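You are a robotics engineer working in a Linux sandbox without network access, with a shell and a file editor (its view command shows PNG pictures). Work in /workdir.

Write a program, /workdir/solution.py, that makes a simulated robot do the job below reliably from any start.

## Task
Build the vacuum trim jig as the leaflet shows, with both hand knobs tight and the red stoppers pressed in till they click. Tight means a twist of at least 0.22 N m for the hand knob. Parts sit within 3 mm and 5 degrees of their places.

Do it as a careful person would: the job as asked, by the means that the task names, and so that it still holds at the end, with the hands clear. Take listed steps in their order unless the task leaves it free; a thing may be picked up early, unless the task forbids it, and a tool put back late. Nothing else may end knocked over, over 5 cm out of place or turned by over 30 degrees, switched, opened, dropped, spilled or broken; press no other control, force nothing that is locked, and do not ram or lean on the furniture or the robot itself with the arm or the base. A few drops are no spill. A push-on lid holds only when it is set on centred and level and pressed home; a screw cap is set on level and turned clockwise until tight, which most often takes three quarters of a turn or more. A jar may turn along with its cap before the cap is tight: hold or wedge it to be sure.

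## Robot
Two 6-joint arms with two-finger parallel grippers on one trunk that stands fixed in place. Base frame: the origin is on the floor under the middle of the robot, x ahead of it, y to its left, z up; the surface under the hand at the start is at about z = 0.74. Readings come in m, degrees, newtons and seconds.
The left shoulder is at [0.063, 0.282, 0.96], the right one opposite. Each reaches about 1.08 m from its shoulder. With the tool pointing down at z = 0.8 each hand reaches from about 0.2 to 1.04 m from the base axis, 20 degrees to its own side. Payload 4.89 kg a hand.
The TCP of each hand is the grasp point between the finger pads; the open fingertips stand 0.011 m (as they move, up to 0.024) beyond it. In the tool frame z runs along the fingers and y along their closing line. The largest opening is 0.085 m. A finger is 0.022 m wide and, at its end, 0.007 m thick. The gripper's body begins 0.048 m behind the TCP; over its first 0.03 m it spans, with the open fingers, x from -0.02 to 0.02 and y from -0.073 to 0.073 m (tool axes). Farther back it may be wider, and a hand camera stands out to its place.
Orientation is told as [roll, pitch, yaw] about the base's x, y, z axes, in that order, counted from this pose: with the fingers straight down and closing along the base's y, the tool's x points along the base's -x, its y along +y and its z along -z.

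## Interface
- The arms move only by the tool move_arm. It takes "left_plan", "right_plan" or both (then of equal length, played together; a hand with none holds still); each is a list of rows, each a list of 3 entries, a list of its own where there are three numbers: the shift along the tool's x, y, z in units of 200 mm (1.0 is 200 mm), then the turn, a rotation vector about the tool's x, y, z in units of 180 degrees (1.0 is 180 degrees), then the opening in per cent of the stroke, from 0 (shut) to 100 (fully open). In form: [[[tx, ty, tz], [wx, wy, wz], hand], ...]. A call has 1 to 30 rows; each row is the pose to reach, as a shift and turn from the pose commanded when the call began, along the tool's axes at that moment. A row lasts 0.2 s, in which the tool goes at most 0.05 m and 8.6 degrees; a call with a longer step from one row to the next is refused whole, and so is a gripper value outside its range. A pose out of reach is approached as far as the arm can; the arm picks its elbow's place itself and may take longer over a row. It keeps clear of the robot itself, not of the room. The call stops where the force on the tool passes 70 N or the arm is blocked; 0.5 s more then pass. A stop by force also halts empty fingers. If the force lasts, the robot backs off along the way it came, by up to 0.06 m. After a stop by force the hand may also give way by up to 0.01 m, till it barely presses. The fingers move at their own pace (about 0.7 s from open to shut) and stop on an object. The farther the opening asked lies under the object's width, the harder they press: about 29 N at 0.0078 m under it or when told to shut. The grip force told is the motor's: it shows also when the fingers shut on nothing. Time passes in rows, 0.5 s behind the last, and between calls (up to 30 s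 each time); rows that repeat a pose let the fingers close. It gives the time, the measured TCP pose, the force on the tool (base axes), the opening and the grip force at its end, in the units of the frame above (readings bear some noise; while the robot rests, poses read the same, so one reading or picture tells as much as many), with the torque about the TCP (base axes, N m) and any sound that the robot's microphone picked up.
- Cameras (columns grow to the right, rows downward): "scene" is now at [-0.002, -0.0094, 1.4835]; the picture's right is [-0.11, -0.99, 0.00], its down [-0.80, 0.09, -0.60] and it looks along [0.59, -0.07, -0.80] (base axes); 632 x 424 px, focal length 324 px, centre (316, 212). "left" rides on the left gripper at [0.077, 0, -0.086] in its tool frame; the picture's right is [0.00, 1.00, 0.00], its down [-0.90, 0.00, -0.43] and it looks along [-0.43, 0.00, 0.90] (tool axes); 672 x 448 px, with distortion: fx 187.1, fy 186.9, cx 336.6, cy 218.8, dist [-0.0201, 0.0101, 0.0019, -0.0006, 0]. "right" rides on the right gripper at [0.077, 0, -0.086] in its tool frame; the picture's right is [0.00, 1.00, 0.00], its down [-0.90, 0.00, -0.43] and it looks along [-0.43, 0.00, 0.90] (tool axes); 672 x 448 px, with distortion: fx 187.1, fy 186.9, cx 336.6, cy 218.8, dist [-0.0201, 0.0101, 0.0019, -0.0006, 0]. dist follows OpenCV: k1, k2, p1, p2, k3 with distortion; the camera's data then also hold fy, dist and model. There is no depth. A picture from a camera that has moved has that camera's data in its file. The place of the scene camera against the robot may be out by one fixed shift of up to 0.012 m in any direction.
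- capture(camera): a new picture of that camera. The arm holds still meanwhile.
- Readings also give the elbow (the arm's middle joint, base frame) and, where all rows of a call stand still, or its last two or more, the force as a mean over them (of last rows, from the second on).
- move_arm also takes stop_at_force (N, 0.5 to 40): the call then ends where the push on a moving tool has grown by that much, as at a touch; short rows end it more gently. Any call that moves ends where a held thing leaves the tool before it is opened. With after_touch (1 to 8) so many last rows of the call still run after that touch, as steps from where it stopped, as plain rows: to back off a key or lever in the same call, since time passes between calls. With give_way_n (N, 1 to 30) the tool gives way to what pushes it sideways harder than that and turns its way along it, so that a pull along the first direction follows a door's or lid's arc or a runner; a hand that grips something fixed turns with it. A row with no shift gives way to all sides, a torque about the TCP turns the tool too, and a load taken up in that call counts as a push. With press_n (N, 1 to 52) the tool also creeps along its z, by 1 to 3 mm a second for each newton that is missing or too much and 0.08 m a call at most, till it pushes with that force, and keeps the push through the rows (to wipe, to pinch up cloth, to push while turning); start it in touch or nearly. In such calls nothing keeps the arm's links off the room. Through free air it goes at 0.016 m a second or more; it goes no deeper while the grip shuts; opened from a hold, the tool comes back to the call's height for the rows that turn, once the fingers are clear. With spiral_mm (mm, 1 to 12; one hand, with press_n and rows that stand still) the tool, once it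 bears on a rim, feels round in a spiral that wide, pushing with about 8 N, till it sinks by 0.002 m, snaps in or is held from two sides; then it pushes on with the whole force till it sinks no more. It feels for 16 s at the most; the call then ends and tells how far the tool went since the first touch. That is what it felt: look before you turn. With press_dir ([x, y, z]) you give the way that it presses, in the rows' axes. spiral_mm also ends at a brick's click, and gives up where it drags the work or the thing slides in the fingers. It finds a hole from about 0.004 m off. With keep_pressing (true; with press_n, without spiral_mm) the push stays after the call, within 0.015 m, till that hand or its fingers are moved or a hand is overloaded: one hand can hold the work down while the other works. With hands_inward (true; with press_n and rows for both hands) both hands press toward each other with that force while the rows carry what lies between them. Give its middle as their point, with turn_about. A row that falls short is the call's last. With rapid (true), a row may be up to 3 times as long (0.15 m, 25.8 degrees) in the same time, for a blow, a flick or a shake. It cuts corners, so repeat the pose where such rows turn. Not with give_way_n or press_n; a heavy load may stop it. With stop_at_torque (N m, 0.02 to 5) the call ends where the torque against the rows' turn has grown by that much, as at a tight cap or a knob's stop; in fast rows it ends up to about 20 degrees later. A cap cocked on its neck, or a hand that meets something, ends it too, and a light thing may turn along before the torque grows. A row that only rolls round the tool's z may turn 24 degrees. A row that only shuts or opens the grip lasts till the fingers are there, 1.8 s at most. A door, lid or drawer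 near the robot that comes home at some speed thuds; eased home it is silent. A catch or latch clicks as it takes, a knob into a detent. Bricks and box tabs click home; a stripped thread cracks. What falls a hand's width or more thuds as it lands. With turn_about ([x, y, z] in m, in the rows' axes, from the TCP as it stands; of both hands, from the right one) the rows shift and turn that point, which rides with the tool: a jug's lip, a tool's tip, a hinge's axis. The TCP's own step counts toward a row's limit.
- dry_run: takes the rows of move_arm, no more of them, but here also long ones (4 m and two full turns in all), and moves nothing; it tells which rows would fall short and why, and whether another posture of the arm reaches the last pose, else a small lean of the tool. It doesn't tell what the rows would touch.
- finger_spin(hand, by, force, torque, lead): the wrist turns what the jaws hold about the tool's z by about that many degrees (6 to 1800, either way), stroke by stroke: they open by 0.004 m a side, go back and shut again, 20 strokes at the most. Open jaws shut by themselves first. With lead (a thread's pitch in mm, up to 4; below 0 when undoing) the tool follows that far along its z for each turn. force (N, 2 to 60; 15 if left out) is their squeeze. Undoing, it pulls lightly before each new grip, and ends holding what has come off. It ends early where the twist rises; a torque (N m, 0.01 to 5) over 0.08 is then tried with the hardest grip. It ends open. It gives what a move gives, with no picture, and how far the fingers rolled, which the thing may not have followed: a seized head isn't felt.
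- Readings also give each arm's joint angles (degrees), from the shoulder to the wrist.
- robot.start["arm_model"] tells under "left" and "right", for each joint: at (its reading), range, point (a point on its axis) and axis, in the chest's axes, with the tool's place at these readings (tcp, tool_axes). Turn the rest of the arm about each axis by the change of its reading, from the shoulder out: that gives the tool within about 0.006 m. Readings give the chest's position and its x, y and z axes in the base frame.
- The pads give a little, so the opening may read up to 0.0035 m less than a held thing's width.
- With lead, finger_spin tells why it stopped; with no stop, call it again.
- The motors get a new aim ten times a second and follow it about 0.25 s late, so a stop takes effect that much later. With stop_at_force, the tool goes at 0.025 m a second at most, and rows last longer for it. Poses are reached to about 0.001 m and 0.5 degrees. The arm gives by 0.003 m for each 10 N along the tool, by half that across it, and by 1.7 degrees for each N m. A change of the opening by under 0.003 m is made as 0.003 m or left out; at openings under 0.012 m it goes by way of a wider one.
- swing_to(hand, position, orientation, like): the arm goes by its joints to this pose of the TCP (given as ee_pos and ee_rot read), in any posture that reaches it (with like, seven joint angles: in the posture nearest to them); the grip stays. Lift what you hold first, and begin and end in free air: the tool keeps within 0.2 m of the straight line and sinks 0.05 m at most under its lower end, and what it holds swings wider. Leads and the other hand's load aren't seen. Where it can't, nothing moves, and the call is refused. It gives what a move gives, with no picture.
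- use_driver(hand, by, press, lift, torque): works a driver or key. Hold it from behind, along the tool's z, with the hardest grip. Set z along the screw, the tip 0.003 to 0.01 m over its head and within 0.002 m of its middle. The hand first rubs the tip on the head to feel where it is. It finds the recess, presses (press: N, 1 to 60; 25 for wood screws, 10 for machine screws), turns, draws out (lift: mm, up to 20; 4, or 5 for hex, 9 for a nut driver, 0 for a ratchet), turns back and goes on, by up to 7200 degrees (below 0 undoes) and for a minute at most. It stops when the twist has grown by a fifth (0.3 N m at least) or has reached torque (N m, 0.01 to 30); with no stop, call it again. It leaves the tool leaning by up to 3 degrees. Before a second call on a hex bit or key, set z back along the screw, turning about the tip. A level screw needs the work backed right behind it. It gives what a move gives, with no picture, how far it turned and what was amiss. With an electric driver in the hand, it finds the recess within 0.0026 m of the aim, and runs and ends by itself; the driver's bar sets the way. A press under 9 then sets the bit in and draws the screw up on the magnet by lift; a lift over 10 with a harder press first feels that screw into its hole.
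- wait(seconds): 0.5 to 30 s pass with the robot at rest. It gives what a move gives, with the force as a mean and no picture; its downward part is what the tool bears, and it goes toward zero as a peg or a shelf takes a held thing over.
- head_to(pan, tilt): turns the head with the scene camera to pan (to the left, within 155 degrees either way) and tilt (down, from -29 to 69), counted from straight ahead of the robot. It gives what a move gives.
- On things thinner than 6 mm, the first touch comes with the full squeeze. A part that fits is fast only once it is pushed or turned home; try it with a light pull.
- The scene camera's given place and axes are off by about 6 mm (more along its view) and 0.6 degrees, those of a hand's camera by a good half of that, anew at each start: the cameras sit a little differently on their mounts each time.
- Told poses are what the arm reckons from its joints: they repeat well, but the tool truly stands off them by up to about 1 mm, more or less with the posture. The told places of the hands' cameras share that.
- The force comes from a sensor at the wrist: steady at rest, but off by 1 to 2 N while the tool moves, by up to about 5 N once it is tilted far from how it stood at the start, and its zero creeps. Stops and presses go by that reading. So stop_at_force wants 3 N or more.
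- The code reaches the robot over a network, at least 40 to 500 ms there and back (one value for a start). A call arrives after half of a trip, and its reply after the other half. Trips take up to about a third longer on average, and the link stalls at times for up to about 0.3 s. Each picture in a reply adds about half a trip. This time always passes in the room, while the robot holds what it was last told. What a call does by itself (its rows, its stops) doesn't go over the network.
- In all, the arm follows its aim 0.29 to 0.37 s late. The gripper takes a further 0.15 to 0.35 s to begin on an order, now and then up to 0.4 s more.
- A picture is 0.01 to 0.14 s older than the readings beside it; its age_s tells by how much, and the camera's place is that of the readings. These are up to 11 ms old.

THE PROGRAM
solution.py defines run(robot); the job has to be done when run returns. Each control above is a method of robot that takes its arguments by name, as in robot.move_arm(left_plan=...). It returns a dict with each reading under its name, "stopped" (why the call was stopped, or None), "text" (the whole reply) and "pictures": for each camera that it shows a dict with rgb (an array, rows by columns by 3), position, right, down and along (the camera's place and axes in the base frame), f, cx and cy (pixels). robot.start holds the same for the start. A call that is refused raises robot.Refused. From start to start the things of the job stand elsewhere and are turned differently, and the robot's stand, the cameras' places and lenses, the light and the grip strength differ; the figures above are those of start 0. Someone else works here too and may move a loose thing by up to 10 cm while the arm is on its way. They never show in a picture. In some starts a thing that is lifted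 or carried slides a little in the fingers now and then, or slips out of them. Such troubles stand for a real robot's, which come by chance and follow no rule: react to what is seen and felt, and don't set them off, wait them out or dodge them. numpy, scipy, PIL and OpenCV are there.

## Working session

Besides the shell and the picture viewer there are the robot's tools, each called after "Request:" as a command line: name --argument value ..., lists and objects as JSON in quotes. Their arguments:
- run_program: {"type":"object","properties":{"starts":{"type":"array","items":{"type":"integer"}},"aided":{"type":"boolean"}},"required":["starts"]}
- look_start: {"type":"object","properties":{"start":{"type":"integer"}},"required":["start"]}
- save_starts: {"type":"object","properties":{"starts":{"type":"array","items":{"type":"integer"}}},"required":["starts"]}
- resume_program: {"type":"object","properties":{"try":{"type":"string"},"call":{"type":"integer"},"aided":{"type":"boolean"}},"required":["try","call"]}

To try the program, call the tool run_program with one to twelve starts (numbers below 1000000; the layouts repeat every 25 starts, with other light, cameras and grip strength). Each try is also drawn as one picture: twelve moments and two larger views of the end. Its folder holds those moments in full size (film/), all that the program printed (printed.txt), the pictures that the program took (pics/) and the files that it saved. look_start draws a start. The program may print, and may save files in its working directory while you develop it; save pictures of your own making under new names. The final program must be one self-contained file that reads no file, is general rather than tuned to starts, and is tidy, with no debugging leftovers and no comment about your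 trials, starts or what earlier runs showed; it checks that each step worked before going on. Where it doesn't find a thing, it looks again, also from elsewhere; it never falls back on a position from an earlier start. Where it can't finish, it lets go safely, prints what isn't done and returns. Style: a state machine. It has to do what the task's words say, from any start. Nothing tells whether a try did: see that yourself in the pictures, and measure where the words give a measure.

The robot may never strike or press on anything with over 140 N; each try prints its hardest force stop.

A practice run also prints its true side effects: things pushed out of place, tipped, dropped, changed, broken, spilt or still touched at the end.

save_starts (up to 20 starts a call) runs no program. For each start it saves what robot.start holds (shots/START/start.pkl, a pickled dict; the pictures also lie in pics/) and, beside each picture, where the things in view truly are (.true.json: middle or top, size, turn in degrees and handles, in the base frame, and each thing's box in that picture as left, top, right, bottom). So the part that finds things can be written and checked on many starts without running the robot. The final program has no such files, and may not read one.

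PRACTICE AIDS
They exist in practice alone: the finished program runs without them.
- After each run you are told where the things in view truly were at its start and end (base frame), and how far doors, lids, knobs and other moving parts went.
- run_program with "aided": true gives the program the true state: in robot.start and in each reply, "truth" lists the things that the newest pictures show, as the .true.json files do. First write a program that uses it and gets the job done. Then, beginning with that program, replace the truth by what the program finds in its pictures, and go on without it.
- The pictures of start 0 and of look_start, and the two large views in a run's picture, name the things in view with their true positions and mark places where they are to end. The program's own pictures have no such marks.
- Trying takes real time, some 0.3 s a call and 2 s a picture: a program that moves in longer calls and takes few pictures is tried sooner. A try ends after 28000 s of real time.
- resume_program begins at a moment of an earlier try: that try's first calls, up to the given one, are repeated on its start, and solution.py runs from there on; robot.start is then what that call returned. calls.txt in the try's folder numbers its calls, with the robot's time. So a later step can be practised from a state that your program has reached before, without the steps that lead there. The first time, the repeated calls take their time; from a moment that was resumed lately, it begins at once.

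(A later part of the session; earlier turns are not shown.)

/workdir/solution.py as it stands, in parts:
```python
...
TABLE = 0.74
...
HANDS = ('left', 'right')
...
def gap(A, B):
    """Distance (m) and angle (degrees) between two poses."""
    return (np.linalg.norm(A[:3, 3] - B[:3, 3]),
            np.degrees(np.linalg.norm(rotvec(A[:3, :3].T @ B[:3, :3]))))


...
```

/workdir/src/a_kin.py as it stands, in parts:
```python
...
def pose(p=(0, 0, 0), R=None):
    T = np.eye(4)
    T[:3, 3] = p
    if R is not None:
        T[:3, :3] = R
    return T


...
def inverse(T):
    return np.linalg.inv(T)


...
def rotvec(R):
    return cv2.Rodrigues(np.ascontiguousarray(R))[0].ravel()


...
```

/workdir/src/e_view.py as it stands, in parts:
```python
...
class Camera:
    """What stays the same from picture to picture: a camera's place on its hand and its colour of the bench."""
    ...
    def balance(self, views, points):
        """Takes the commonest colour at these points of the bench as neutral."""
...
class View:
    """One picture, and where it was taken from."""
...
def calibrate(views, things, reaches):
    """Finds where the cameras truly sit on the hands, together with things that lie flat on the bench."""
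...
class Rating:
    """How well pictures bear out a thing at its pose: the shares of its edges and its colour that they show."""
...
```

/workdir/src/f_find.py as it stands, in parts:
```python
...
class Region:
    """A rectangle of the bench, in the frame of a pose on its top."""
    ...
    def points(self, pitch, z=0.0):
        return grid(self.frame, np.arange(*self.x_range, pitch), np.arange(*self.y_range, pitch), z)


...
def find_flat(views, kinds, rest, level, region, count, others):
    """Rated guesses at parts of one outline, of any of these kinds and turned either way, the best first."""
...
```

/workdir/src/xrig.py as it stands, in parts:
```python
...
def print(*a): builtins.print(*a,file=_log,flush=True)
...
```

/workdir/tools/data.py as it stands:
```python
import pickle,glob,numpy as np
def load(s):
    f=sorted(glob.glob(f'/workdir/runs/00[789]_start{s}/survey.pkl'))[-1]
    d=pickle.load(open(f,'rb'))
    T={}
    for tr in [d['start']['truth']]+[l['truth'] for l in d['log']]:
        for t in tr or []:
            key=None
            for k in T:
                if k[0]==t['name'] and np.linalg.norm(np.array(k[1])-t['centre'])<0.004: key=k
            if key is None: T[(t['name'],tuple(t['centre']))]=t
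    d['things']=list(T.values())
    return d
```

```bash
cd /workdir; cat src/h_plan.py; cat src/xrig.py src/x2.py; cat tools/lib.py tools/t_plan.py
```

```text
# ---------------------------------------------------------------- how to hold and move a part

LEAST_GAP, WIDEST_GAP = 0.003, 0.007
ROUND = ('ball', 'bushing', 'stopper', 'ring', 'dowel')
HALF_TURN = ('knob', 'baffle', 'plain wall', 'gasket', 'crown')


def faces(width, half, low, high, turns=(0,), places=(0,), frame=np.eye(4)):
    """Opposite faces that the fingers can take, square to y (mm): their length, bottom and top, and places on them."""
    return width, half, low, high, places, [frame @ pose(R=turn('z', degrees)) for degrees in turns]


GRIP_FACES = {
    'ball': [faces(16, 0, 14, 24)],
    'bushing': [faces(24, 0, 15.5, 24)],
    'stopper': [faces(18, 0, 9, 21)],
    'ring': [faces(22, 0, 0, 10)],
    'dowel': [faces(10, 0, 13, 34)],
    'knob': [faces(12, 18, 17, 30, places=(-12, 0, 12)), faces(44, 3, 14, 30, [90]),
             faces(30, 6, -5, 5, [0, 180], frame=pose((0, 0, 0.015), turn('x', 90)))],
    'long wall': [faces(16, 110, 33, 63, [0, 180], (-80, -60, -40, -20, 0, 20, 40, 60, 80))],
    'hose wall': [faces(15, 48, 30, 55, [90, 270], (-28, -22, 0, 22, 28))],
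    'baffle': [faces(15, 48, 37, 55, [90])],
    'plain wall': [faces(15, 48, 30, 55, [90], (-28, -22, 0, 22, 28))],
    'gasket': [faces(16, 66, 0, 4, [0, 180], (-51, -38, -24, 0, 24, 38, 51), pose((0, 0.052, 0)))],
    'nest': [faces(42, 38, 12, 28, [0, 180])],
    'crown': [faces(42, 38, 0, 22)],
}


def symmetric(kind, T):
    """All poses in which a part lies just as it does at this one."""
    turns = range(0, 360, 15 if kind in ROUND else 180 if kind in HALF_TURN else 360)
    poses = [T @ pose(R=turn('z', degrees)) for degrees in turns]
    if kind in TWO_ENDED:
        poses += [S @ pose(2 * SHAPES[kind].middle, turn('x', 180)) for S in poses]
    return np.array(poses)


class Grasps:
    """Ways to hold a part at one width: poses of the tool on the part, and how poor a hold each of them gives."""

    def __init__(self, kind, width, tools, costs):
        self.width = width
        self.hull, self.wanted = hand_hull(width + 0.001, width + 2 * LEAST_GAP)
        keep = (SHAPES[kind].hull.distance(self.hull, tools) >= self.wanted).all(0)
        self.tools, self.cost = tools[keep], costs[keep]


def pad_depth(points, width):
    """How far points, given in the tool's frame, lie within the outline of the pads."""
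    beyond = points[:, 2] - fingertip(width)
    return np.minimum(0.011 - np.abs(points[:, 0]), np.minimum(-beyond, beyond + 0.036))


@cache
def face_grasps(kind):
    """All grasps that lay the pads flat on faces of a part."""
    groups = []
    for width, half, low, high, places, frames in GRIP_FACES[kind]:
        face = np.array([(u, 0, z) for u in np.arange(-half, half + 1, 2) for z in np.arange(low + 0.5, high)]) * MM
        tilts = range(-165, 181, 15) if kind in SMALL else range(-50, 51, 10)
        tools = np.array([pose((place * MM, 0, (low + high) / 2 * MM), turn('y', tilt) @ FINGERS_DOWN)
                          @ pose((aside * MM, 0, depth * MM - fingertip(width * MM)))
                          for tilt, place, aside, depth
                          in product(tilts, places, range(-9, 10, 3) if half < 10 else [0], range(0, 17, 2))])
        weights = np.array([ramp(pad_depth(apply(back, face), width * MM), 0, 0.003) for back in inverse(tools)])
        share = weights.sum(1) / weights.sum(1).max()
        lever = weights @ face[:, 0] / (weights.sum(1) + 1e-9)
        costs = (4 * (1 - share) ** 2 + (lever / 0.04) ** 2)[share > 0.3]
        groups.append(Grasps(kind, width * MM, np.concatenate([frame @ tools[share > 0.3] for frame in frames]),
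                             np.tile(costs, len(frames))))
    return groups


def pinches(thing):
    """Grasps from above on whatever of a part lies opposite, for parts whose faces the fingers can't get at."""
    points, found = apply(thing.pose, thing.shape.faces[:, :3]), {}
    for bearing, lean, aside, depth in product(range(0, 360, 15), (-30, -15, 0, 15, 30), (-6, 0, 6), range(-3, 10, 3)):
        tool = pose(thing.middle, turn('z', bearing) @ turn('y', lean) @ FINGERS_DOWN) @ pose((aside * MM, 0, (depth - 24) * MM))
        local = apply(inverse(tool), points)
        local = local[pad_depth(local, 0.02) > 0]
        if len(local) > 10:
            ends = [local[side * local[:, 1] > (side * local[:, 1]).max() - 0.001].mean(0) for side in (-1, 1)]
            slant, span = angle_between(ends[1] - ends[0], (0, 1, 0)), np.ptp(local[:, 1])
            if slant < 22 and span > 0.008 and pad_depth(np.array(ends), 0.02).min() > 0.002:
                width = np.ceil(span / 0.003) * 0.003
                tool = tool @ pose((0, np.mean(ends, 0)[1], 0.024 - fingertip(width)))
                off = np.linalg.norm(np.cross(apply(inverse(tool), thing.middle) - ends[0], unit(ends[1] - ends[0])))
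                found.setdefault(width, []).append((inverse(thing.pose) @ tool, (slant / 12) ** 2 + (off / 0.008) ** 2))
    return [Grasps(thing.kind, width, *map(np.array, zip(*ways))) for width, ways in found.items()]


def hand_room(arm, hull, wanted, tools, obstacles):
    """The room that hand and wrist have to spare at each of the tool's poses."""
    room = (clearance(hull, tools, obstacles) - wanted).min(0)
    for joints in arm.kinematics.wrist_joints(arm.kinematics.stance(tools)):
        poses = np.tile(np.eye(4), (len(tools), 1, 1))
        poses[:, :3, 3] = joints
        room = np.minimum(room, clearance(WRIST_HOUSING, poses, obstacles)[0])
    return room


def strain(arm, grasps, tools, obstacles):
    """How awkward each of the tool's poses is for an arm; infinite where it can't be taken."""
    stance = arm.kinematics.stance(tools)
    slack = np.minimum(arm.kinematics.slack(stance), arm.kinematics.slack(stance + (0, 0, 0.05, 0, 0, 0)))
    tilt = np.degrees(np.arccos(np.clip(-tools[:, 2, 2], -1, 1)))
    usable = (slack > 0) & (tools[:, 2, 3] + fingertip(grasps.width) * tools[:, 2, 2] - 0.011 * np.abs(tools[:, 2, 0]) > TABLE)
    room = np.zeros(len(tools))
    room[usable] = hand_room(arm, grasps.hull, grasps.wanted, tools[usable], obstacles)
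    cost = ((tilt / 42) ** 2 + 10 * tools[:, 2, 1] ** 2 + (stance[:, 5] / 165) ** 6 + 0.1 * (stance[:, 5] / 90) ** 2
            + ramp(slack, 0.015, 0) + 1.5 * ramp(room, 0.005, 0.0008) ** 3)
    return np.where(room > 0.0008, cost, np.inf)


class Stop:
    """A place where a part is taken up or set down: for each arm and grasp, its best pose there and the cost."""

    def __init__(self, groups, poses, extras, arms, obstacles):
        self.ways = [(arm, grasps, k) for arm in arms for grasps in groups for k in range(len(grasps.tools))]
        costs = []
        for arm, grasps in product(arms, groups):
            upward = np.einsum('pi,gij->jpg', poses[:, 2, :3], grasps.tools[:, :3, :3])
            row, column = np.nonzero((upward[2] < -0.44) & (np.abs(upward[1]) < 0.6))
            costs.append(np.full(upward.shape[1:], np.inf))
            costs[-1][row, column] = strain(arm, grasps, poses[row] @ grasps.tools[column], obstacles) + grasps.cost[column] / 2
        costs = np.concatenate(costs, 1) + np.reshape(extras, (-1, 1))
        self.poses, self.best, self.cost = poses, costs.argmin(0), costs.min(0)


class Transfer:
    """The best way to take a part from one stop to another in one grasp."""

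    def __init__(self, source, target):
        costs = source.cost + target.cost
        k = costs.argmin()
        self.cost = costs[k]
        self.arm, self.grasps, row = source.ways[k]
        self.grasp = self.grasps.tools[row]
        self.start, self.end, self.choice = source.poses[source.best[k]], target.poses[target.best[k]], target.best[k]


def resting_poses(kind):
    """The poses in which a part lies still on the bench, over the origin, and how unsafe each is."""
    poses, risks, shape = [], [], SHAPES[kind]
    for tilt in RESTING_TILTS.get(kind, (0,)):
        for yaw in range(0, 360 if tilt % 180 or kind not in HALF_TURN else 180, 360 if kind in ROUND and not tilt % 180 else 30):
            R = turn('z', yaw) @ turn('x', tilt)
            poses.append(pose(-R @ shape.middle * (1, 1, 0) - (shape.corners @ R[2]).min() * UP, R))
            risks.append({'ball': 2, 'dowel': 1}.get(kind, 0) * (tilt == 0))
    return poses, risks


def free_spots(kind, region, obstacles, arms, count):
    """Places on the bench with much room for a part, far enough apart and in easy reach."""
    points = region.points(0.02).reshape(-1, 3)
    probe = Hull([np.array([[0, 0, 0.004], [0, 0, 0.05]])], SIDES)
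    room = np.min([thing.shape.hull.distance(probe, inverse(thing.pose) @ np.array([pose(p) for p in points]))[0]
                   for thing in obstacles], axis=0)
    far = np.array([np.linalg.norm((points - arm.kinematics.shoulder)[:, :2], axis=1) for arm in arms])
    spots = []
    for distance in (*far, far.max(0)) * count:
        worth = np.minimum(room, SHAPES[kind].radius + 0.06) - 0.25 * np.maximum(distance - 0.62, 0)
        spots.append(points[worth.argmax()])
        room = np.where(np.linalg.norm(points - spots[-1], axis=1) < 0.07, 0, room)
    return spots


def relay_transfer(kind, source, target, arms, obstacles, region):
    """The first leg of the best way to the target on which the part is set down and taken anew, and its whole cost."""
    arrivals, departures = [], []
    for spot in free_spots(kind, region, obstacles, arms, 2):
        for T, risk in zip(*resting_poses(kind)):
            T = shifted(T, spot)
            if min(t.shape.hull.distance(SHAPES[kind].hull, inverse(t.pose) @ T[None]).min() for t in obstacles) > 0.012:
                departures.append(Stop(face_grasps(kind), symmetric(kind, T), 1 + risk, arms, obstacles))
                arrivals.append(departures[-1])
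                if kind in ROUND and abs(T[2, 2]) < 0.9:
                    level = pose(T[:3, 3] * (1, 1, 0) + (TABLE + 0.018) * UP, turn('z', yaw_of(T)) @ turn('x', 90))
                    poses = np.r_[symmetric(kind, T), symmetric(kind, level)]
                    arrivals[-1] = Stop(face_grasps(kind), poses, np.repeat([1, 3], len(poses) // 2), arms, obstacles)
    onward = np.array([(stop.cost + target.cost).min() for stop in departures])
    between = np.array([[(a.cost + b.cost).min() for b in arrivals] for a in departures])
    for _ in range(2 if arrivals else 0):
        onward = np.minimum(onward, (between + onward).min(1))
    legs = [(Transfer(source, stop), rest) for stop, rest in zip(arrivals, onward)]
    return min(((leg, leg.cost + rest) for leg, rest in legs), key=lambda way: way[1], default=(None, np.inf))


def pinch_transfer(thing, arms, obstacles, region):
    """The best way to pinch a part as it lies and to put it down, lying just so, where there is room."""
    groups, foot = pinches(thing), thing.corners[:, 2].min()
    centred = shifted(thing.pose, (0.002 - foot) * UP - thing.middle * (1, 1, 0))
    poses = [flat_pose(*spot, yaw) @ centred for spot in free_spots(thing.kind, region, obstacles, arms, 1)
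             for yaw in range(0, 360, 45)]
    stops = [Stop(groups, np.array(options), 0, arms, obstacles) for options in ([thing.pose], poses) if groups]
    return Transfer(*stops) if stops else None
import json, time, builtins
_log=open('log.txt','w')
def print(*a): builtins.print(*a,file=_log,flush=True)
class Arm:
    def __init__(s,rig,hand):
        s.rig=rig; s.hand=hand; s.kin=Kinematics(hand,rig.reading); s.aim=s.measured(); s.opening=100
    def measured(s):
        r=s.rig.reading
        return pose(r[s.hand+'_ee_pos'],Rotation.from_euler('xyz',r[s.hand+'_ee_rot'],degrees=True).as_matrix()@FINGERS_DOWN)
    def play(s,poses,**kw):
        for k in range(0,len(poses),30):
            back=inverse(s.aim); rows=[]
            for T in poses[k:k+30]:
                D=back@T; rows.append([(D[:3,3]/0.2).tolist(),(rotvec(D[:3,:3])/np.pi).tolist(),s.opening])
            s.rig.reading=s.rig.robot.move_arm(**{s.hand+'_plan':rows},**kw); s.aim=poses[k:k+30][-1]
            if s.rig.reading['stopped']: print('STOP',s.rig.reading['stopped']); s.aim=s.measured(); return
    def travel(s,T,step=0.09,ang=20):
        a,b=s.kin.stance(s.aim),s.kin.stance(T)
        n=1
        while True:
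            u=np.arange(n+1)/n; u=u*u*(3-2*u)
            P=[s.kin.tool(a+(b-a)*t) for t in u]
            g=np.array([gap(P[i],P[i+1]) for i in range(n)])
            if g[:,0].max()<=step and g[:,1].max()<=ang: break
            n+=1
        t=time.time();c=s.rig.reading['clock']
        s.play(P[1:]+[T],rapid=True)
        D=inverse(T)@s.measured()
        print('travel',s.hand,b.round(2),n,'err',(D[:3,3]*1e3).round(1),np.degrees(rotvec(D[:3,:3])).round(2),'sim %.1f real %.1f'%(s.rig.reading['clock']-c,time.time()-t))
class Rig:
    def __init__(s,robot):
        s.robot=robot; s.reading=robot.start; s.arms={h:Arm(s,h) for h in HANDS}; s.log=[]
    def cap(s,c,tag):
        t=time.time()
        r=s.robot.capture(camera=c); p=r['pictures'][c]
        if c!='scene':
            D=inverse(s.arms[c].aim@CAMERA_MOUNT)@pose(p['position'],np.array([p['right'],p['down'],p['along']]).T)
            print('  cap',tag,(D[:3,3]*1e3).round(1),np.degrees(rotvec(D[:3,:3])).round(2),p['age_s'],'real %.1f'%(time.time()-t), [k for k in r if 'ee_' in k])
        s.log.append(dict(tag=tag,cam=c,pic=p,truth=r.get('truth'),aim=None if c=='scene' else s.arms[c].aim))
import json, time, builtins
_log=open('log.txt','w')
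def print(*a): builtins.print(*a,file=_log,flush=True)
class Arm:
    def __init__(s,rig,hand):
        s.rig=rig; s.hand=hand; s.kin=Kinematics(hand,rig.reading); s.aim=s.measured(); s.opening=100
    def measured(s):
        r=s.rig.reading
        return pose(r[s.hand+'_ee_pos'],Rotation.from_euler('xyz',r[s.hand+'_ee_rot'],degrees=True).as_matrix()@FINGERS_DOWN)
    def play(s,poses,**kw):
        for k in range(0,len(poses),30):
            back=inverse(s.aim); rows=[]
            for T in poses[k:k+30]:
                D=back@T; rows.append([(D[:3,3]/0.2).tolist(),(rotvec(D[:3,:3])/np.pi).tolist(),s.opening])
            s.rig.reading=s.rig.robot.move_arm(**{s.hand+'_plan':rows},**kw); s.aim=poses[k:k+30][-1]
            if s.rig.reading['stopped']: print('STOP',s.rig.reading['stopped']); s.aim=s.measured(); return
    def travel(s,T,step=0.09,ang=20):
        a,b=s.kin.stance(s.aim),s.kin.stance(T)
        n=1
        while True:
            u=np.arange(n+1)/n; u=u*u*(3-2*u)
            P=[s.kin.tool(a+(b-a)*t) for t in u]
            g=np.array([gap(P[i],P[i+1]) for i in range(n)])
            if g[:,0].max()<=step and g[:,1].max()<=ang: break
            n+=1
        t=time.time();c=s.rig.reading['clock']
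        s.play(P[1:]+[T],rapid=True)
        D=inverse(T)@s.measured()
        print('travel',s.hand,b.round(2),n,'err',(D[:3,3]*1e3).round(1),np.degrees(rotvec(D[:3,:3])).round(2),'sim %.1f real %.1f'%(s.rig.reading['clock']-c,time.time()-t))
class Rig:
    def __init__(s,robot):
        s.robot=robot; s.reading=robot.start; s.arms={h:Arm(s,h) for h in HANDS}; s.log=[]
    def cap(s,c,tag):
        t=time.time()
        r=s.robot.capture(camera=c); p=r['pictures'][c]
        if c!='scene':
            D=inverse(s.arms[c].aim@CAMERA_MOUNT)@pose(p['position'],np.array([p['right'],p['down'],p['along']]).T)
            print('  cap',tag,(D[:3,3]*1e3).round(1),np.degrees(rotvec(D[:3,:3])).round(2),p['age_s'],'real %.1f'%(time.time()-t), [k for k in r if 'ee_' in k])
        s.log.append(dict(tag=tag,cam=c,pic=p,truth=r.get('truth'),aim=None if c=='scene' else s.arms[c].aim))
def view_pose(arm,Q,height,lean,spin):
    d=Q-arm.kin.shoulder; pan=np.degrees(np.arctan2(d[1],d[0]))+arm.kin.side*9
    R=turn('z',pan)@turn('y',-lean)@turn('z',spin)@FINGERS_DOWN
    ray=R@unit([-0.1,0,1]); off=R@CAMERA_MOUNT[:3,3]
    t=(height+off[2]-Q[2])/-ray[2]
    return pose(Q-t*ray-off,R)
def run(robot):
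    import pickle
    t0=time.time()
    rig=Rig(robot)
    b=[t for t in robot.start['truth'] if t['name']=='jig base'][0]
    yaw=b['yaw'] if b['yaw']<0 else b['yaw']-180
    B=flat_pose(*b['centre'][:2],TABLE,yaw)
    def park(h):
        a=rig.arms[h]; a.travel(a.kin.tool([a.kin.side*55,0.42,1.05,0,0,0]))
    for h in HANDS: park(h)
    rig.cap('scene','scene')
    st=[]
    for i,x in enumerate(np.linspace(-0.39,0.39,7)):
        for y in [-0.2,-0.04,0.13][::1 if i%2 else -1]: st.append(apply(B,[x,y,0]))
    dist=lambda h,Q:np.linalg.norm((Q-rig.arms[h].kin.shoulder)[:2])
    use=[h for h in HANDS if dist(h,B[:3,3])<0.97]
    for h in use:
        a=rig.arms[h]
        mine=[Q for Q in st if min(use,key=lambda g:dist(g,Q))==h]
        if h=='right': mine=mine[::-1]
        first=True
        def look(Q,tag,spins):
            now=a.kin.stance(a.aim); best=None
            for lean in (0,10,20,30,38):
                for spin in spins:
                    T=view_pose(a,Q,0.89,lean,spin); s=a.kin.stance(T)
                    rel=apply(inverse(B),[T[:3,3],(T@CAMERA_MOUNT)[:3,3]])
                    if a.kin.slack(s)<0 or rel[0,1]>0.2 or rel[1,1]>0.26: continue
                    c=lean+abs(s[5]-now[5])*0.06
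                    if best is None or c<best[0]: best=(c,T)
            if best is None: print('no view',Q); return
            a.travel(best[1]); rig.cap(h,tag)
        for Q in mine: look(Q,'survey',range(-150,151,30))
        spins=[-120,0,120] if a.kin.stance(a.aim)[5]<0 else [120,0,-120]
        for sp in spins: look(B[:3,3],'calib',[sp])
        if h=='left':
            T=B@pose((0.08,0.0,0.25),turn('z',90)@turn('y',-30)@FINGERS_DOWN)
            if a.kin.reaches(T): a.travel(T); rig.cap(h,'leaflet')
        park(h)
    pickle.dump(dict(start={k:v for k,v in robot.start.items() if k!='pictures'},log=rig.log),open('survey.pkl','wb'))
    print('total real',time.time()-t0)
import sys,glob,pickle,time
sys.path.insert(0,'/workdir/tools')
for _f in sorted(glob.glob('/workdir/src/[a-w]_*.py')): exec(compile(open(_f).read(),_f,'exec'))
from data import load
np.set_printoptions(precision=2,suppress=True,linewidth=170)
def draw(view,things,scale=2,crop=None,colour=(0,255,0),mask=False,occl=True):
    im=view.rgb.copy()
    if mask: im[view.open==0]=im[view.open==0]//2+np.array([0,0,100],np.uint8)
    x0,y0,x1,y1=crop or (0,0,im.shape[1],im.shape[0])
    im=cv2.warpAffine(im,np.array([[scale,0,(0.5-x0)*scale-0.5],[0,scale,(0.5-y0)*scale-0.5]],float),(int((x1-x0)*scale),int((y1-y0)*scale)),flags=cv2.INTER_CUBIC)
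    for i,(shape,T) in enumerate([(t.shape,t.pose) for t in things]):
        p,a,l=(q[0] for q in shape.outline(apply(inverse(T),view.eye)[None]))
        P=apply(T,p[l>0])
        if occl: P=P[~hidden_by(things[:i]+things[i+1:],P,view.eye)]
        uv=view.project(P); uv=uv[view.shows(uv)]
        for u in (uv+0.5-(x0,y0))*scale-0.5: cv2.circle(im,(int(round(u[0])),int(round(u[1]))),0 if scale<3 else 1,colour,-1)
    return im
def sheet(ims,cols,f='/workdir/view/a.png'):
    h=max(i.shape[0] for i in ims); w=max(i.shape[1] for i in ims)
    W=np.zeros((h*((len(ims)+cols-1)//cols),w*cols,3),np.uint8)
    for k,i in enumerate(ims): W[k//cols*h:k//cols*h+i.shape[0],k%cols*w:k%cols*w+i.shape[1]]=i
    cv2.imwrite(f,W[...,::-1])
def label(im,t,row=0):
    cv2.putText(im,str(t),(2,12+12*row),0,0.42,(0,0,0),3); cv2.putText(im,str(t),(2,12+12*row),0,0.42,(255,255,0),1); return im
def truth_base(d):
    b=[t for t in d['things'] if t['name']=='jig base'][0]; return flat_pose(*b['centre'][:2],TABLE,b['yaw'])
def calibrated(s,tags=('survey','calib')):
    d=load(s); M=pickle.load(open('/workdir/view/mounts.pkl','rb')); cams={h:Camera() for h in HANDS}; vs=[]
    for h in HANDS:
        if (s,h) in M: cams[h].mount=M[s,h]
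    vs=[View(l['pic'],cams[l['cam']],0.0853) for l in d['log'] if l['tag'] in tags]
    d['views']=vs; d['cams']=cams; d['base']=M[s,'baseleft']; d['bench']=d['base']@flat_pose(0,0,0,180*(s==3))
    for c in cams.values():
        if any(v.camera is c for v in vs): c.balance([v for v in vs if v.camera is c],Region(d['bench'],(-.45,.45),(-.26,.2)).points(0.02).reshape(-1,3))
    return d
def crop_at(v,P,mm=32,px=160):
    uv=v.project(np.array(P)); 
    if not v.shows(uv): return None
    r=np.linalg.norm(v.eye-P); z=unit(np.array(P)-v.eye); x=unit(np.cross(z,UP+1e-6)); y=np.cross(z,x)
    g=(np.arange(px)-px/2+0.5)/px*2*mm*1e-3
    X=np.array(P)+g[None,:,None]*x+g[:,None,None]*y
    return cv2.remap(v.rgb,np.float32(v.project(X)),None,cv2.INTER_CUBIC)
NAMES={'jig base':'base','small parts board':'rack','long wall':'long wall','plain end wall':'plain wall','holed baffle':'baffle','hose end wall':'hose wall','fiber gasket':'gasket','resin nest':'nest','crown block':'crown','tooling ball':'ball','hand knob':'knob','flanged bushing':'bushing','port stopper':'stopper','spacer ring':'ring','dowel pin':'dowel'}
def truth_poses(d):
    out=[]
    for t in d['things']:
        if t['name'] in NAMES and t['tilt']==0:
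            T=flat_pose(*t['centre'][:2],t['foot_top_z'][0],t['yaw'])
            if t['name']=='hose end wall': T=T@pose((-0.011,0,0))
            if t['name']=='jig base': T=d['base']
            out.append((NAMES[t['name']],T))
    if not any(k=='rack' for k,T in out): out.append(('rack',d['base']@pose((0,-0.172,0))))
    return out

def truth_err(d,th):
    best=None
    for t in d['things']:
        if NAMES.get(t['name'])==th.kind:
            e=(th.middle-t['centre'])*1e3
            if best is None or np.linalg.norm(e)<best[0]: best=(np.linalg.norm(e),wrap(yaw_of(th.pose)-t['yaw']),angle_between(th.pose[:3,2],UP)-t['tilt'])
    return best or (999,0,0)
from lib import *
BAD=[]
class A:
    def __init__(s,h,st): s.hand=h; s.kinematics=Kinematics(h,st)
SEATS=[('ball',[(x,-66,11,0) for x in(-153,153)],9),('bushing',[(x,66,9.5,0) for x in(-153,153)],6),('long wall',[(0,52,17,180),(0,-52,17,0)],0),('hose wall',[(115,0,25,0)],0),('baffle',[(0,0,25,0)],0),('plain wall',[(-115,0,25,0)],0),('gasket',[(0,0,80,0)],6),('nest',[(0,0,84,0)],0),('ring',[(x,0,96,0) for x in(-80,80)],12),('knob',[(x,0,109,0) for x in(-80,80)],0),('dowel',[(x,0,100,0) for x in(-28,28)],3),('stopper',[(x,-32,87,0) for x in(-62,62)],6),('crown',[(0,0,112,0)],0)]
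for s in map(int,sys.argv[1:]):
    d=calibrated(s); t0=time.time(); arms=[A(h,d['start']) for h in HANDS]; arms=[a for a in arms if np.linalg.norm((a.kinematics.shoulder-d['base'][:3,3])[:2])<0.97]
    W=[Thing(*k) for f in('big','small') for k in pickle.load(open(f'/workdir/view/{f}{s}.pkl','rb'))]; loose=list(W); line=''
    reg=Region(d['bench'],(-0.42,0.42),(-0.225,0.2))
    for kind,seats,lift in SEATS:
        seats=[d['base']@flat_pose(*np.array(x[:3])*MM,x[3]) for x in seats]
        for th in [t for t in loose if t.kind==kind]:
            for hop in range(4):
                obs=[t for t in W if t is not th]; lifts=range(0,lift+1,3) if kind!='gasket' else (4,7,10,13)
                opts=[(i,l,S) for i,G in enumerate(seats) for l in lifts for S in symmetric(kind,shifted(G,l*MM*UP)) if S[2,2]>0]
                src=Stop(face_grasps(kind),symmetric(kind,th.pose),0,arms,obs); dst=Stop(face_grasps(kind),np.array([o[2] for o in opts]),[0.15*o[1] for o in opts],arms,obs)
                tr=Transfer(src,dst); cost=tr.cost; relay=False
                if cost>7:
                    leg,c=relay_transfer(kind,src,dst,arms,obs,reg)
                    if c<cost: tr,cost,relay=leg,c,True
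                if cost>14:
                    leg=pinch_transfer(th,arms,obs,reg) if kind in SMALL else None
                    if leg and leg.cost+10<cost: tr,cost,relay=leg,leg.cost+10,True; line+=' PINCH'
                tl=lambda T:angle_between((T@tr.grasp)[:3,2],-UP)
                if cost>5.5 or hop>1: line+=' | %s %s %.1f t%.0f/%.0f'%(kind,tr.arm.hand[0],cost,tl(tr.start),tl(tr.end))+(' R%.0f>%.0f'%(angle_between(tr.start[:3,2],UP),angle_between(tr.end[:3,2],UP)) if relay else '')
                if not np.isfinite(cost): BAD.append((s,th.kind,th.pose.copy(),[(t.kind,t.pose.copy()) for t in obs])); pickle.dump(BAD,open('/workdir/view/bad%d.pkl'%(s%2),'wb')); line+=' src %.1f dst %.1f'%(src.cost.min(),dst.cost.min()); th.pose=seats.pop(0); break
                if relay: th.pose=tr.end if 'PINCH' not in line[-45:] or kind!='knob' else pose(tr.end[:3,3],turn('z',40)@turn('x',102)); th.pose=th.pose if th.kind not in('stopper','bushing') or abs(th.pose[2,2])>0.1 else th.pose@pose(R=aligning(UP,unit(UP+0.3*th.pose[2,:3]))); th.pose=shifted(th.pose,(TABLE-th.corners[:,2].min())*UP); continue
                th.pose=seats.pop(opts[tr.choice][0]); break
    print(s,'%.0fs'%(time.time()-t0),line,flush=True)
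```

```bash
cd /workdir; ls view | head -80; ls runs; ls start0/pics; cat tools/t_big.py tools/calall.py tools/t_base.py tools/data.py
```

```text
a.png
b.png
bad0.pkl
bad1.pkl
big0.pkl
big1.pkl
big10.pkl
big11.pkl
big12.pkl
big13.pkl
big14.pkl
big15.pkl
big16.pkl
big17.pkl
big18.pkl
big19.pkl
big2.pkl
big20.pkl
big21.pkl
big22.pkl
big23.pkl
big24.pkl
big3.pkl
big4.pkl
big5.pkl
big6.pkl
big7.pkl
big8.pkl
big9.pkl
c.png
col.pkl
leaf0.png
leaf1.png
leaf10.png
leaf11.png
leaf12.png
leaf13.png
leaf14.png
leaf15.png
leaf16.png
leaf17.png
leaf18.png
leaf19.png
leaf2.png
leaf20.png
leaf21.png
leaf22.png
leaf23.png
leaf24.png
leaf3.png
leaf4.png
leaf5.png
leaf6.png
leaf7.png
leaf8.png
leaf9.png
lf0.png
lf1.png
mounts.pkl
sc0.png
sc12.png
sc18.png
sc6.png
sm0.png
sm1.png
sm10.png
sm11.png
sm12.png
sm13.png
sm14.png
sm15.png
sm16.png
sm17.png
sm18.png
sm19.png
sm2.png
sm20.png
sm21.png
sm22.png
sm23.png
002_start1
004_start10
005_start10
006_start3
007_start0
007_start16
008_start1
008_start10
008_start11
008_start12
008_start2
008_start3
008_start4
008_start5
008_start6
008_start7
008_start8
008_start9
009_start13
009_start14
009_start15
009_start17
009_start18
009_start19
009_start20
009_start21
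009_start22
009_start23
009_start24
010_start10
000_left.json
000_left.png
000_right.json
000_right.png
000_scene.json
000_scene.png
from lib import *
IM=[]
for s in map(int,sys.argv[1:]):
    d=calibrated(s); t0=time.time(); V=d['views']; reg=Region(d['bench'],(-0.62,0.62),(-0.32,0.34)); base=Thing('base',d['base']); known=[base]
    cam=Camera(); v=View(d['log'][0]['pic'],cam); cam.balance([v],reg.points(0.02).reshape(-1,3))
    g=find_flat([v],['base'],np.eye(4),0.025,Region(d['bench'],(-.05,.05),(-.05,.05)),1,[]) if 0 else find_flat([v],['base'],np.eye(4),0.025,reg,1,[])
    v.tool=base.pose@inverse(g[0][1].pose)@v.tool
    lf=find_leaflet([v],d['bench']); p0=lf.pose.copy(); mine=nearest_views(V,lf,4); lf=find_leaflet(mine+[v],d['bench']); r=Rating(mine,lf,known); IM.append(draw(mine[0],[lf],0.7,colour=(255,0,255)))
    line='%d leaf %s d%.0f %.2f'%(s,(apply(inverse(d['bench']),lf.pose[:3,3])[:2]*1e3).round(),gap(p0,lf.pose)[0]*1e3,r.edges); known.append(lf)
    for kinds,rest,level,n in ((['rack'],0,19,1),(['long wall'],0,63,2),(['nest'],0,12,1),(['gasket'],14,18,1),(['crown'],0,22,1),(['plain wall','baffle','hose wall'],0,55,3)):
        G=find_flat(V,kinds,pose((0,0,rest*MM)),level*MM,reg,n+2,known); left=kinds*(n//len(kinds)); took=[]
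        for r,th in G:
            if th.kind in left and all(np.linalg.norm(th.pose[:3,3]-o.pose[:3,3])>0.02 for o in took):
                left.remove(th.kind); took.append(th); e=truth_err(d,th)
                rival=max([q.evidence for q,o in G if o is not th and np.linalg.norm(th.pose[:3,3]-o.pose[:3,3])<0.01 and (o.kind!=th.kind or th.kind in('rack','long wall','nest','hose wall'))] or [0])
                yawerr=e[1] if th.kind in('rack','long wall','nest','hose wall') else wrap(2*e[1])/2
                line+=' ' if len(kinds)==1 and e[0]<2.2 and r.evidence-rival>15 else ' | %s %.2f %.2f m%.0f'%(th.kind[:4],r.edges,r.colour,r.evidence-rival)+(' ERR %.0f %.0f'%(e[0],yawerr) if (e[0]>2.2 or abs(yawerr)>1.2) and e[0]<999 else '')
        false=[(r.edges,r.colour) for r,th in G if all(np.linalg.norm(th.pose[:3,3]-o.pose[:3,3])>0.02 for o in took)]
        if 0: line+=' (F %.2f %.2f)'%max(false)
        known+=took
        if kinds==['gasket']: known.append(Thing('rest',took[0].pose@pose((0,0,-0.014))))
    print(line,'%.0fs'%(time.time()-t0),flush=True)
    pickle.dump([(t.kind,t.pose) for t in known],open(f'/workdir/view/big{s}.pkl','wb'))
sheet(IM,4,'/workdir/view/lf%s.png'%sys.argv[1])
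from lib import *
import cal0
out={}
for s in range(25):
    d=load(s); B=truth_base(d)
    for h in HANDS:
        arm=FakeArm(h)
        vs=[View(l['pic'],arm,l['aim'],0.0853) for l in d['log'] if l['cam']==h]
        vs=[v for v in vs if np.linalg.norm((v.eye-B[:3,3])[:2])<0.3]
        if not vs: continue
        for v in vs: v.tool=v.told@inverse(CAMERA_MOUNT)
        T,rms=cal0.calib(vs,B,arm,fix_yaw=True); D=inverse(CAMERA_MOUNT)@arm.mount
        print(s,h,len(vs),'base',(T[:3,3]-B[:3,3])*1e3,'%.2f'%wrap(yaw_of(T)-yaw_of(B)),'mount',D[:3,3]*1e3,np.degrees(rotvec(D[:3,:3])),'rms %.3f'%rms)
        out[s,h]=arm.mount; out[s,'base'+h]=T
pickle.dump(out,open('/workdir/view/mounts.pkl','wb'))
from lib import *
ims=[]
for s in range(25):
    d=load(s); t0=time.time(); cam=Camera(); v=View(d['log'][0]['pic'],cam)
    zone=Region(pose((0,0,TABLE)),(0.25,1.15),(-0.6,0.85))
    cam.balance([v],zone.points(0.02).reshape(-1,3))
    out=[]
    for T in flat_candidates([v],'base',np.eye(4),0.025,zone,3):
        for flip in (0,180):
            th=Thing('base',T@flat_pose(0,0,0,flip)); refine([v],[th],FLAT,NEAR); r=Rating([v],th); out.append((r.edges+r.colour,r.edges,r.colour,th))
    out.sort(key=lambda o:-o[0])
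    print(s,cam.white.round(),'%.1fs'%(time.time()-t0),*['| %.2f %.2f err %.0f %.1f'%(*o[1:3],*truth_err(d,o[3])[:2]) for o in out[:3]])
import pickle,glob,numpy as np
def load(s):
    f=sorted(glob.glob(f'/workdir/runs/00[789]_start{s}/survey.pkl'))[-1]
    d=pickle.load(open(f,'rb'))
    T={}
    for tr in [d['start']['truth']]+[l['truth'] for l in d['log']]:
        for t in tr or []:
            key=None
            for k in T:
                if k[0]==t['name'] and np.linalg.norm(np.array(k[1])-t['centre'])<0.004: key=k
            if key is None: T[(t['name'],tuple(t['centre']))]=t
    d['things']=list(T.values())
    return d
```

Request:
look_start --start 20

```text
clock: 0.0
left_ee_pos: [0.5953, 0.2834, 1.0308]
left_ee_rot: [0.0, 0.0, 0.0]
left_ft_force: [0.0, 0.0, 0.0]
left_torque: [0.0, 0.0, 0.0]
left_width: 0.0852
left_grip_force: 0.0
left_joint angles: [0.3, 8.0, 0.0, 98.0, 106.0, 90.0, 0.3]
left_elbow: [0.1191, 0.4129, 1.3812]
right_ee_pos: [0.6544, -0.2335, 1.0853]
right_ee_rot: [0.1, 0.0, 0.1]
right_ft_force: [0.0, 0.0, 0.0]
right_torque: [0.0, 0.0, 0.0]
right_width: 0.0852
right_grip_force: 0.1
right_joint angles: [5.0, 16.2, 0.0, 79.8, 96.0, 89.9, 4.9]
right_elbow: [0.1771, -0.403, 1.3681]
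chest position: [0.0001, 0.0002, 0.96]
chest axes: [[1.0, 0.0, 0.0], [0.0, 1.0, 0.0], [0.0, 0.0, 1.0]]
head pan, tilt: [8.7, 57.8]
pictures: runs/011_start20/pics/000_scene.png, runs/011_start20/pics/000_right.png, runs/011_start20/pics/000_left.png
```

View /workdir/runs/011_start20/pics/000_scene.png

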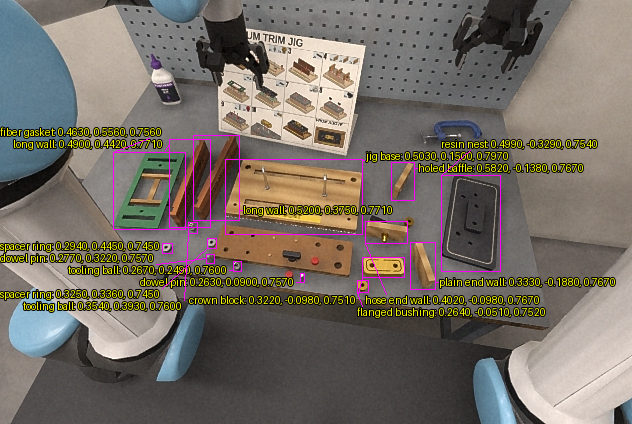

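View /workdir/view/leaf20.png

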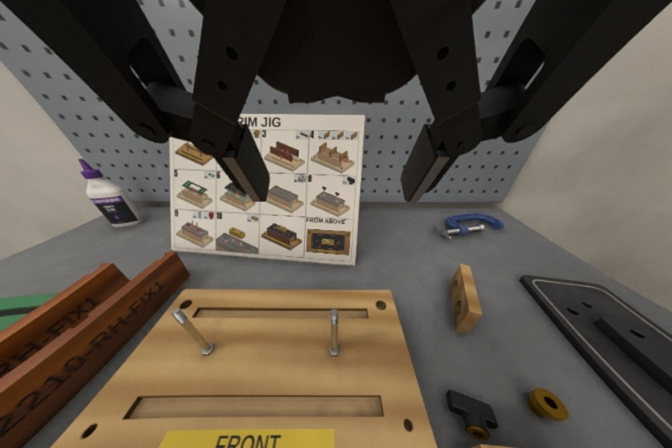

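```bash
cd /workdir; cat > tools/t_cal.py <<'E'
from lib import *
M=pickle.load(open('/workdir/view/mounts.pkl','rb'))
for s in map(int,sys.argv[1:]):
    d=load(s); t0=time.time(); cam=Camera(); v=View(d['log'][0]['pic'],cam)
    zone=Region(pose((0,0,TABLE)),(0.25,1.15),(-0.6,0.85)); cam.balance([v],zone.points(0.02).reshape(-1,3))
    G=find_flat([v],['base'],np.eye(4),0.025,zone,3,[]); r,base=G[0]; line='%d scene %.2f %.2f ev %.0f/%.0f '%(s,r.edges,r.colour,r.evidence,G[1][0].evidence)
    for h in HANDS:
        c=Camera(); vs=[View(l['pic'],c,0.0853) for l in d['log'] if l['cam']==h and l['tag']=='calib']
        if not vs: continue
        sv=[View(l['pic'],c,0.0853) for l in d['log'] if l['cam']==h and l['tag']=='survey']
        sv=sorted(sv,key=lambda v:np.linalg.norm(v.eye-base.middle))[:3]
        c.balance(vs+sv,Region(base.pose,(-.45,.45),(-.26,.26)).points(0.02).reshape(-1,3))
        r,b=find_flat(vs[:1],['base'],np.eye(4),0.025,Region(base.pose,(-.06,.06),(-.06,.06)),1,[])[0]
        calibrate(vs+sv,[b],(20,15,11,8,6,4,3,2,1.4,1.4))
        D=inverse(M[s,h])@c.mount; r2=Rating(vs+sv,b)
        line+='| %s first %.2f %.2f -> %.2f dm %s %s db %.1f %.1f '%(h[0],r.edges,r.colour,r2.edges,(D[:3,3]*1e3).round(1),np.degrees(rotvec(D[:3,:3])).round(1),gap(b.pose,M[s,'base'+h])[0]*1e3,gap(b.pose,M[s,'base'+h])[1])
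    print(line,'%.0fs'%(time.time()-t0),flush=True)
E
export OMP_NUM_THREADS=1 OPENBLAS_NUM_THREADS=1; cd tools; (python t_cal.py $(seq 0 2 24) > /tmp/a.txt 2>&1 &  python t_cal.py $(seq 1 2 24) > /tmp/b.txt 2>&1; wait); cat /tmp/a.txt /tmp/b.txt
```

```text
0 scene 0.60 1.00 ev 110/78 | l first 0.26 0.88 -> 0.34 dm [0.1 0.3 0.1] [ 0.1 -0.   0. ] db 34.5 0.0 | r first 0.16 0.86 -> 0.17 dm [ -5.9 -12.    7. ] [-1.3  0.8  0.6] db 22.7 2.5  5s
2 scene 0.70 0.96 ev 104/87 | l first 0.13 0.84 -> 0.20 dm [  3.5 -13.7   8.9] [-2.4 -0.9 -0.3] db 40.8 0.2 | r first 0.26 0.86 -> 0.34 dm [-0.  -0.1 -0. ] [-0. -0. -0.] db 51.4 0.0  4s
4 scene 0.75 0.96 ev 162/119 | l first 0.21 0.94 -> 0.63 dm [ 0.2 -0.3 -0.2] [-0.1 -0.1 -0. ] db 21.4 0.0  4s
6 scene 0.81 0.97 ev 108/93 | l first 0.19 0.94 -> 0.75 dm [0.  0.2 0.1] [ 0.1  0.  -0. ] db 0.1 0.0 | r first 0.20 0.87 -> 0.23 dm [ 1.7 -5.1  3.9] [-1.5  0.4 -0.2] db 20.1 0.0  5s
8 scene 0.65 0.99 ev 105/83 | l first 0.23 0.88 -> 0.28 dm [ 2.1 -2.2 -0.9] [ 0.  -0.   0.1] db 32.2 0.1 | r first 0.24 0.86 -> 0.25 dm [-0.1  1.1 -5.7] [ 0.2 -0.  -0.1] db 33.0 0.1  5s
10 scene 0.54 0.99 ev 95/66 | l first 0.24 0.88 -> 0.24 dm [-5.8 -1.7 -1.5] [0.  0.8 0.7] db 33.5 0.0 | r first 0.29 0.85 -> 0.31 dm [ 2.   3.3 -7. ] [ 0.2 -0.5  0. ] db 32.9 0.3  4s
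12 scene 0.74 0.98 ev 98/84 | l first 0.24 0.89 -> 0.31 dm [ 2.  -2.7 -1.3] [-0.1 -0.1  0.1] db 32.4 0.2 | r first 0.13 0.87 -> 0.32 dm [-0.2  0.2  0.2] [0. 0. 0.] db 34.5 0.0  4s
14 scene 0.62 0.98 ev 142/100 | l first 0.14 0.85 -> 0.33 dm [0.1 0.1 0. ] [ 0.  -0.  -0.1] db 34.4 0.1 | r first 0.26 0.89 -> 0.23 dm [-1.7 -2.6 -1.2] [0.3 0.1 0. ] db 12.5 0.3  4s
16 scene 0.70 0.98 ev 108/89 | l first 0.31 0.83 -> 0.32 dm [0.4 0.3 0.2] [ 0.1 -0.1  0. ] db 34.4 0.1 | r first 0.15 0.88 -> 0.27 dm [-9.2 -4.5 -2.3] [ 0.2 -0.  -0.2] db 46.8 0.2  4s
18 scene 0.67 0.99 ev 80/69 | l first 0.20 0.87 -> 0.29 dm [3.4 0.1 0.3] [-0.7 -0.4 -0.3] db 32.4 0.4 | r first 0.20 0.88 -> 0.30 dm [-0.1 -0.   0. ] [-0.  0. -0.] db 34.4 0.0  5s
20 scene 0.52 0.92 ev 118/73 | l first 0.20 0.88 -> 0.22 dm [ -0.2   4.2 -11. ] [ 0.   0.4 -0.9] db 32.7 179.0 | r first 0.71 0.99 -> 0.82 dm [0.1 0.3 0.1] [ 0.1 -0.  -0. ] db 0.1 0.0  5s
22 scene 0.63 0.93 ev 93/66 | l first 0.18 0.86 -> 0.34 dm [0.1 0.1 0.2] [ 0. -0.  0.] db 34.4 0.1 | r first 0.14 0.87 -> 0.24 dm [-5.4  2.7  0. ] [ 0.5  1.3 -0.4] db 35.0 1.0  5s
24 scene 0.70 0.97 ev 109/90 | l first 0.21 0.85 -> 0.34 dm [ 0.2 -0.  -0.1] [-0.  -0.1 -0. ] db 34.5 0.0 | r first 0.13 0.87 -> 0.32 dm [0.2 0.1 0.2] [ 0.  -0.1  0.1] db 34.5 0.2  5s
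1 scene 0.62 0.85 ev 81/67 | l first 0.07 0.82 -> 0.23 dm [-0.2  0.3 -0.3] [ 0.1  0.1 -0.1] db 45.8 179.9  4s
3 scene 0.74 0.98 ev 108/90 | l first 0.26 0.92 -> 0.53 dm [-0.  -0.2 -0.2] [-0.1  0.   0. ] db 62.4 0.0 | r first 0.62 0.99 -> 0.76 dm [-0.4 -0.2 -0.3] [-0.1  0.1 -0. ] db 0.1 0.0  4s
5 scene 0.70 0.97 ev 115/98 | l first 0.13 0.83 -> 0.15 dm [-1.5 -2.9  3.7] [-0.1 -0.6 -0.2] db 46.5 4.0 | r first 0.20 0.79 -> 0.28 dm [-0.1  0.  -0.1] [-0.   0.  -0.1] db 34.3 179.9  4s
7 scene 0.70 0.95 ev 92/77 | l first 0.11 0.86 -> 0.22 dm [-4.3 -1.6 -1.4] [-0.5  1.   0.2] db 35.7 180.0 | r first 0.11 0.84 -> 0.19 dm [ 5.6  2.4 -5.2] [ 0.7 -1.1 -0.8] db 31.3 179.7  4s
9 scene 0.68 0.98 ev 138/103 | l first 0.24 0.89 -> 0.31 dm [0.2 0.4 0.2] [ 0.1 -0.1  0. ] db 16.9 0.1 | r first 0.30 0.93 -> 0.34 dm [ 0.1 -0.2 -0.1] [-0.1 -0.  -0. ] db 51.5 0.0  4s
11 scene 0.75 0.98 ev 181/132 | l first 0.22 0.83 -> 0.33 dm [0.1 0.4 0.2] [ 0.1 -0.  -0. ] db 34.5 0.0 | r first 0.14 0.84 -> 0.16 dm [-4.5  8.6  0.3] [1.6 1.1 0.6] db 39.8 2.1  4s
13 scene 0.64 0.96 ev 118/90 | l first 0.09 0.84 -> 0.34 dm [-0.2 -0.2 -0.1] [-0. -0.  0.] db 34.4 0.0 | r first 0.22 0.90 -> 0.24 dm [-3.9 -1.5 -0.9] [ 0.2 -0.1  1.3] db 49.6 1.2  4s
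15 scene 0.70 1.00 ev 94/79 | l first 0.22 0.89 -> 0.25 dm [-0.1  1.7 -3.7] [0.2 0.3 0.7] db 33.6 0.4 | r first 0.21 0.81 -> 0.24 dm [-0.  -0.1  0. ] [-0.   0.  -0.1] db 56.1 0.1  4s
17 scene 0.63 0.99 ev 110/82 | l first 0.06 0.84 -> 0.24 dm [-0.2 -0.3 -0.3] [-0.1  0.   0. ] db 45.9 180.0 | r first 0.32 0.86 -> 0.30 dm [-0.   0.  -0.1] [-0.  0. -0.] db 34.4 180.0  4s
19 scene 0.65 0.98 ev 114/87 | l first 0.22 0.87 -> 0.30 dm [0.1 0.5 0.4] [ 0.1 -0.  -0. ] db 34.3 0.0 | r first 0.09 0.85 -> 0.32 dm [-0.1 -0.   0. ] [-0.   0.   0.1] db 34.4 0.1  4s
21 scene 0.70 0.99 ev 83/72 | l first 0.08 0.85 -> 0.31 dm [1.1 0.6 0.4] [ 0.1 -0.3  0. ] db 34.4 0.1 | r first 0.20 0.85 -> 0.30 dm [ 0.1 -0.2  0. ] [-0. -0. -0.] db 34.4 0.0  4s
23 scene 0.75 0.98 ev 107/91 | l first 0.19 0.89 -> 0.32 dm [-0.2 -0.3 -0.2] [-0.1  0.   0.1] db 51.5 0.0 | r first 0.21 0.84 -> 0.22 dm [-4.1 -9.5 18.1] [1.2 1.3 0.8] db 56.7 0.3  5s
```

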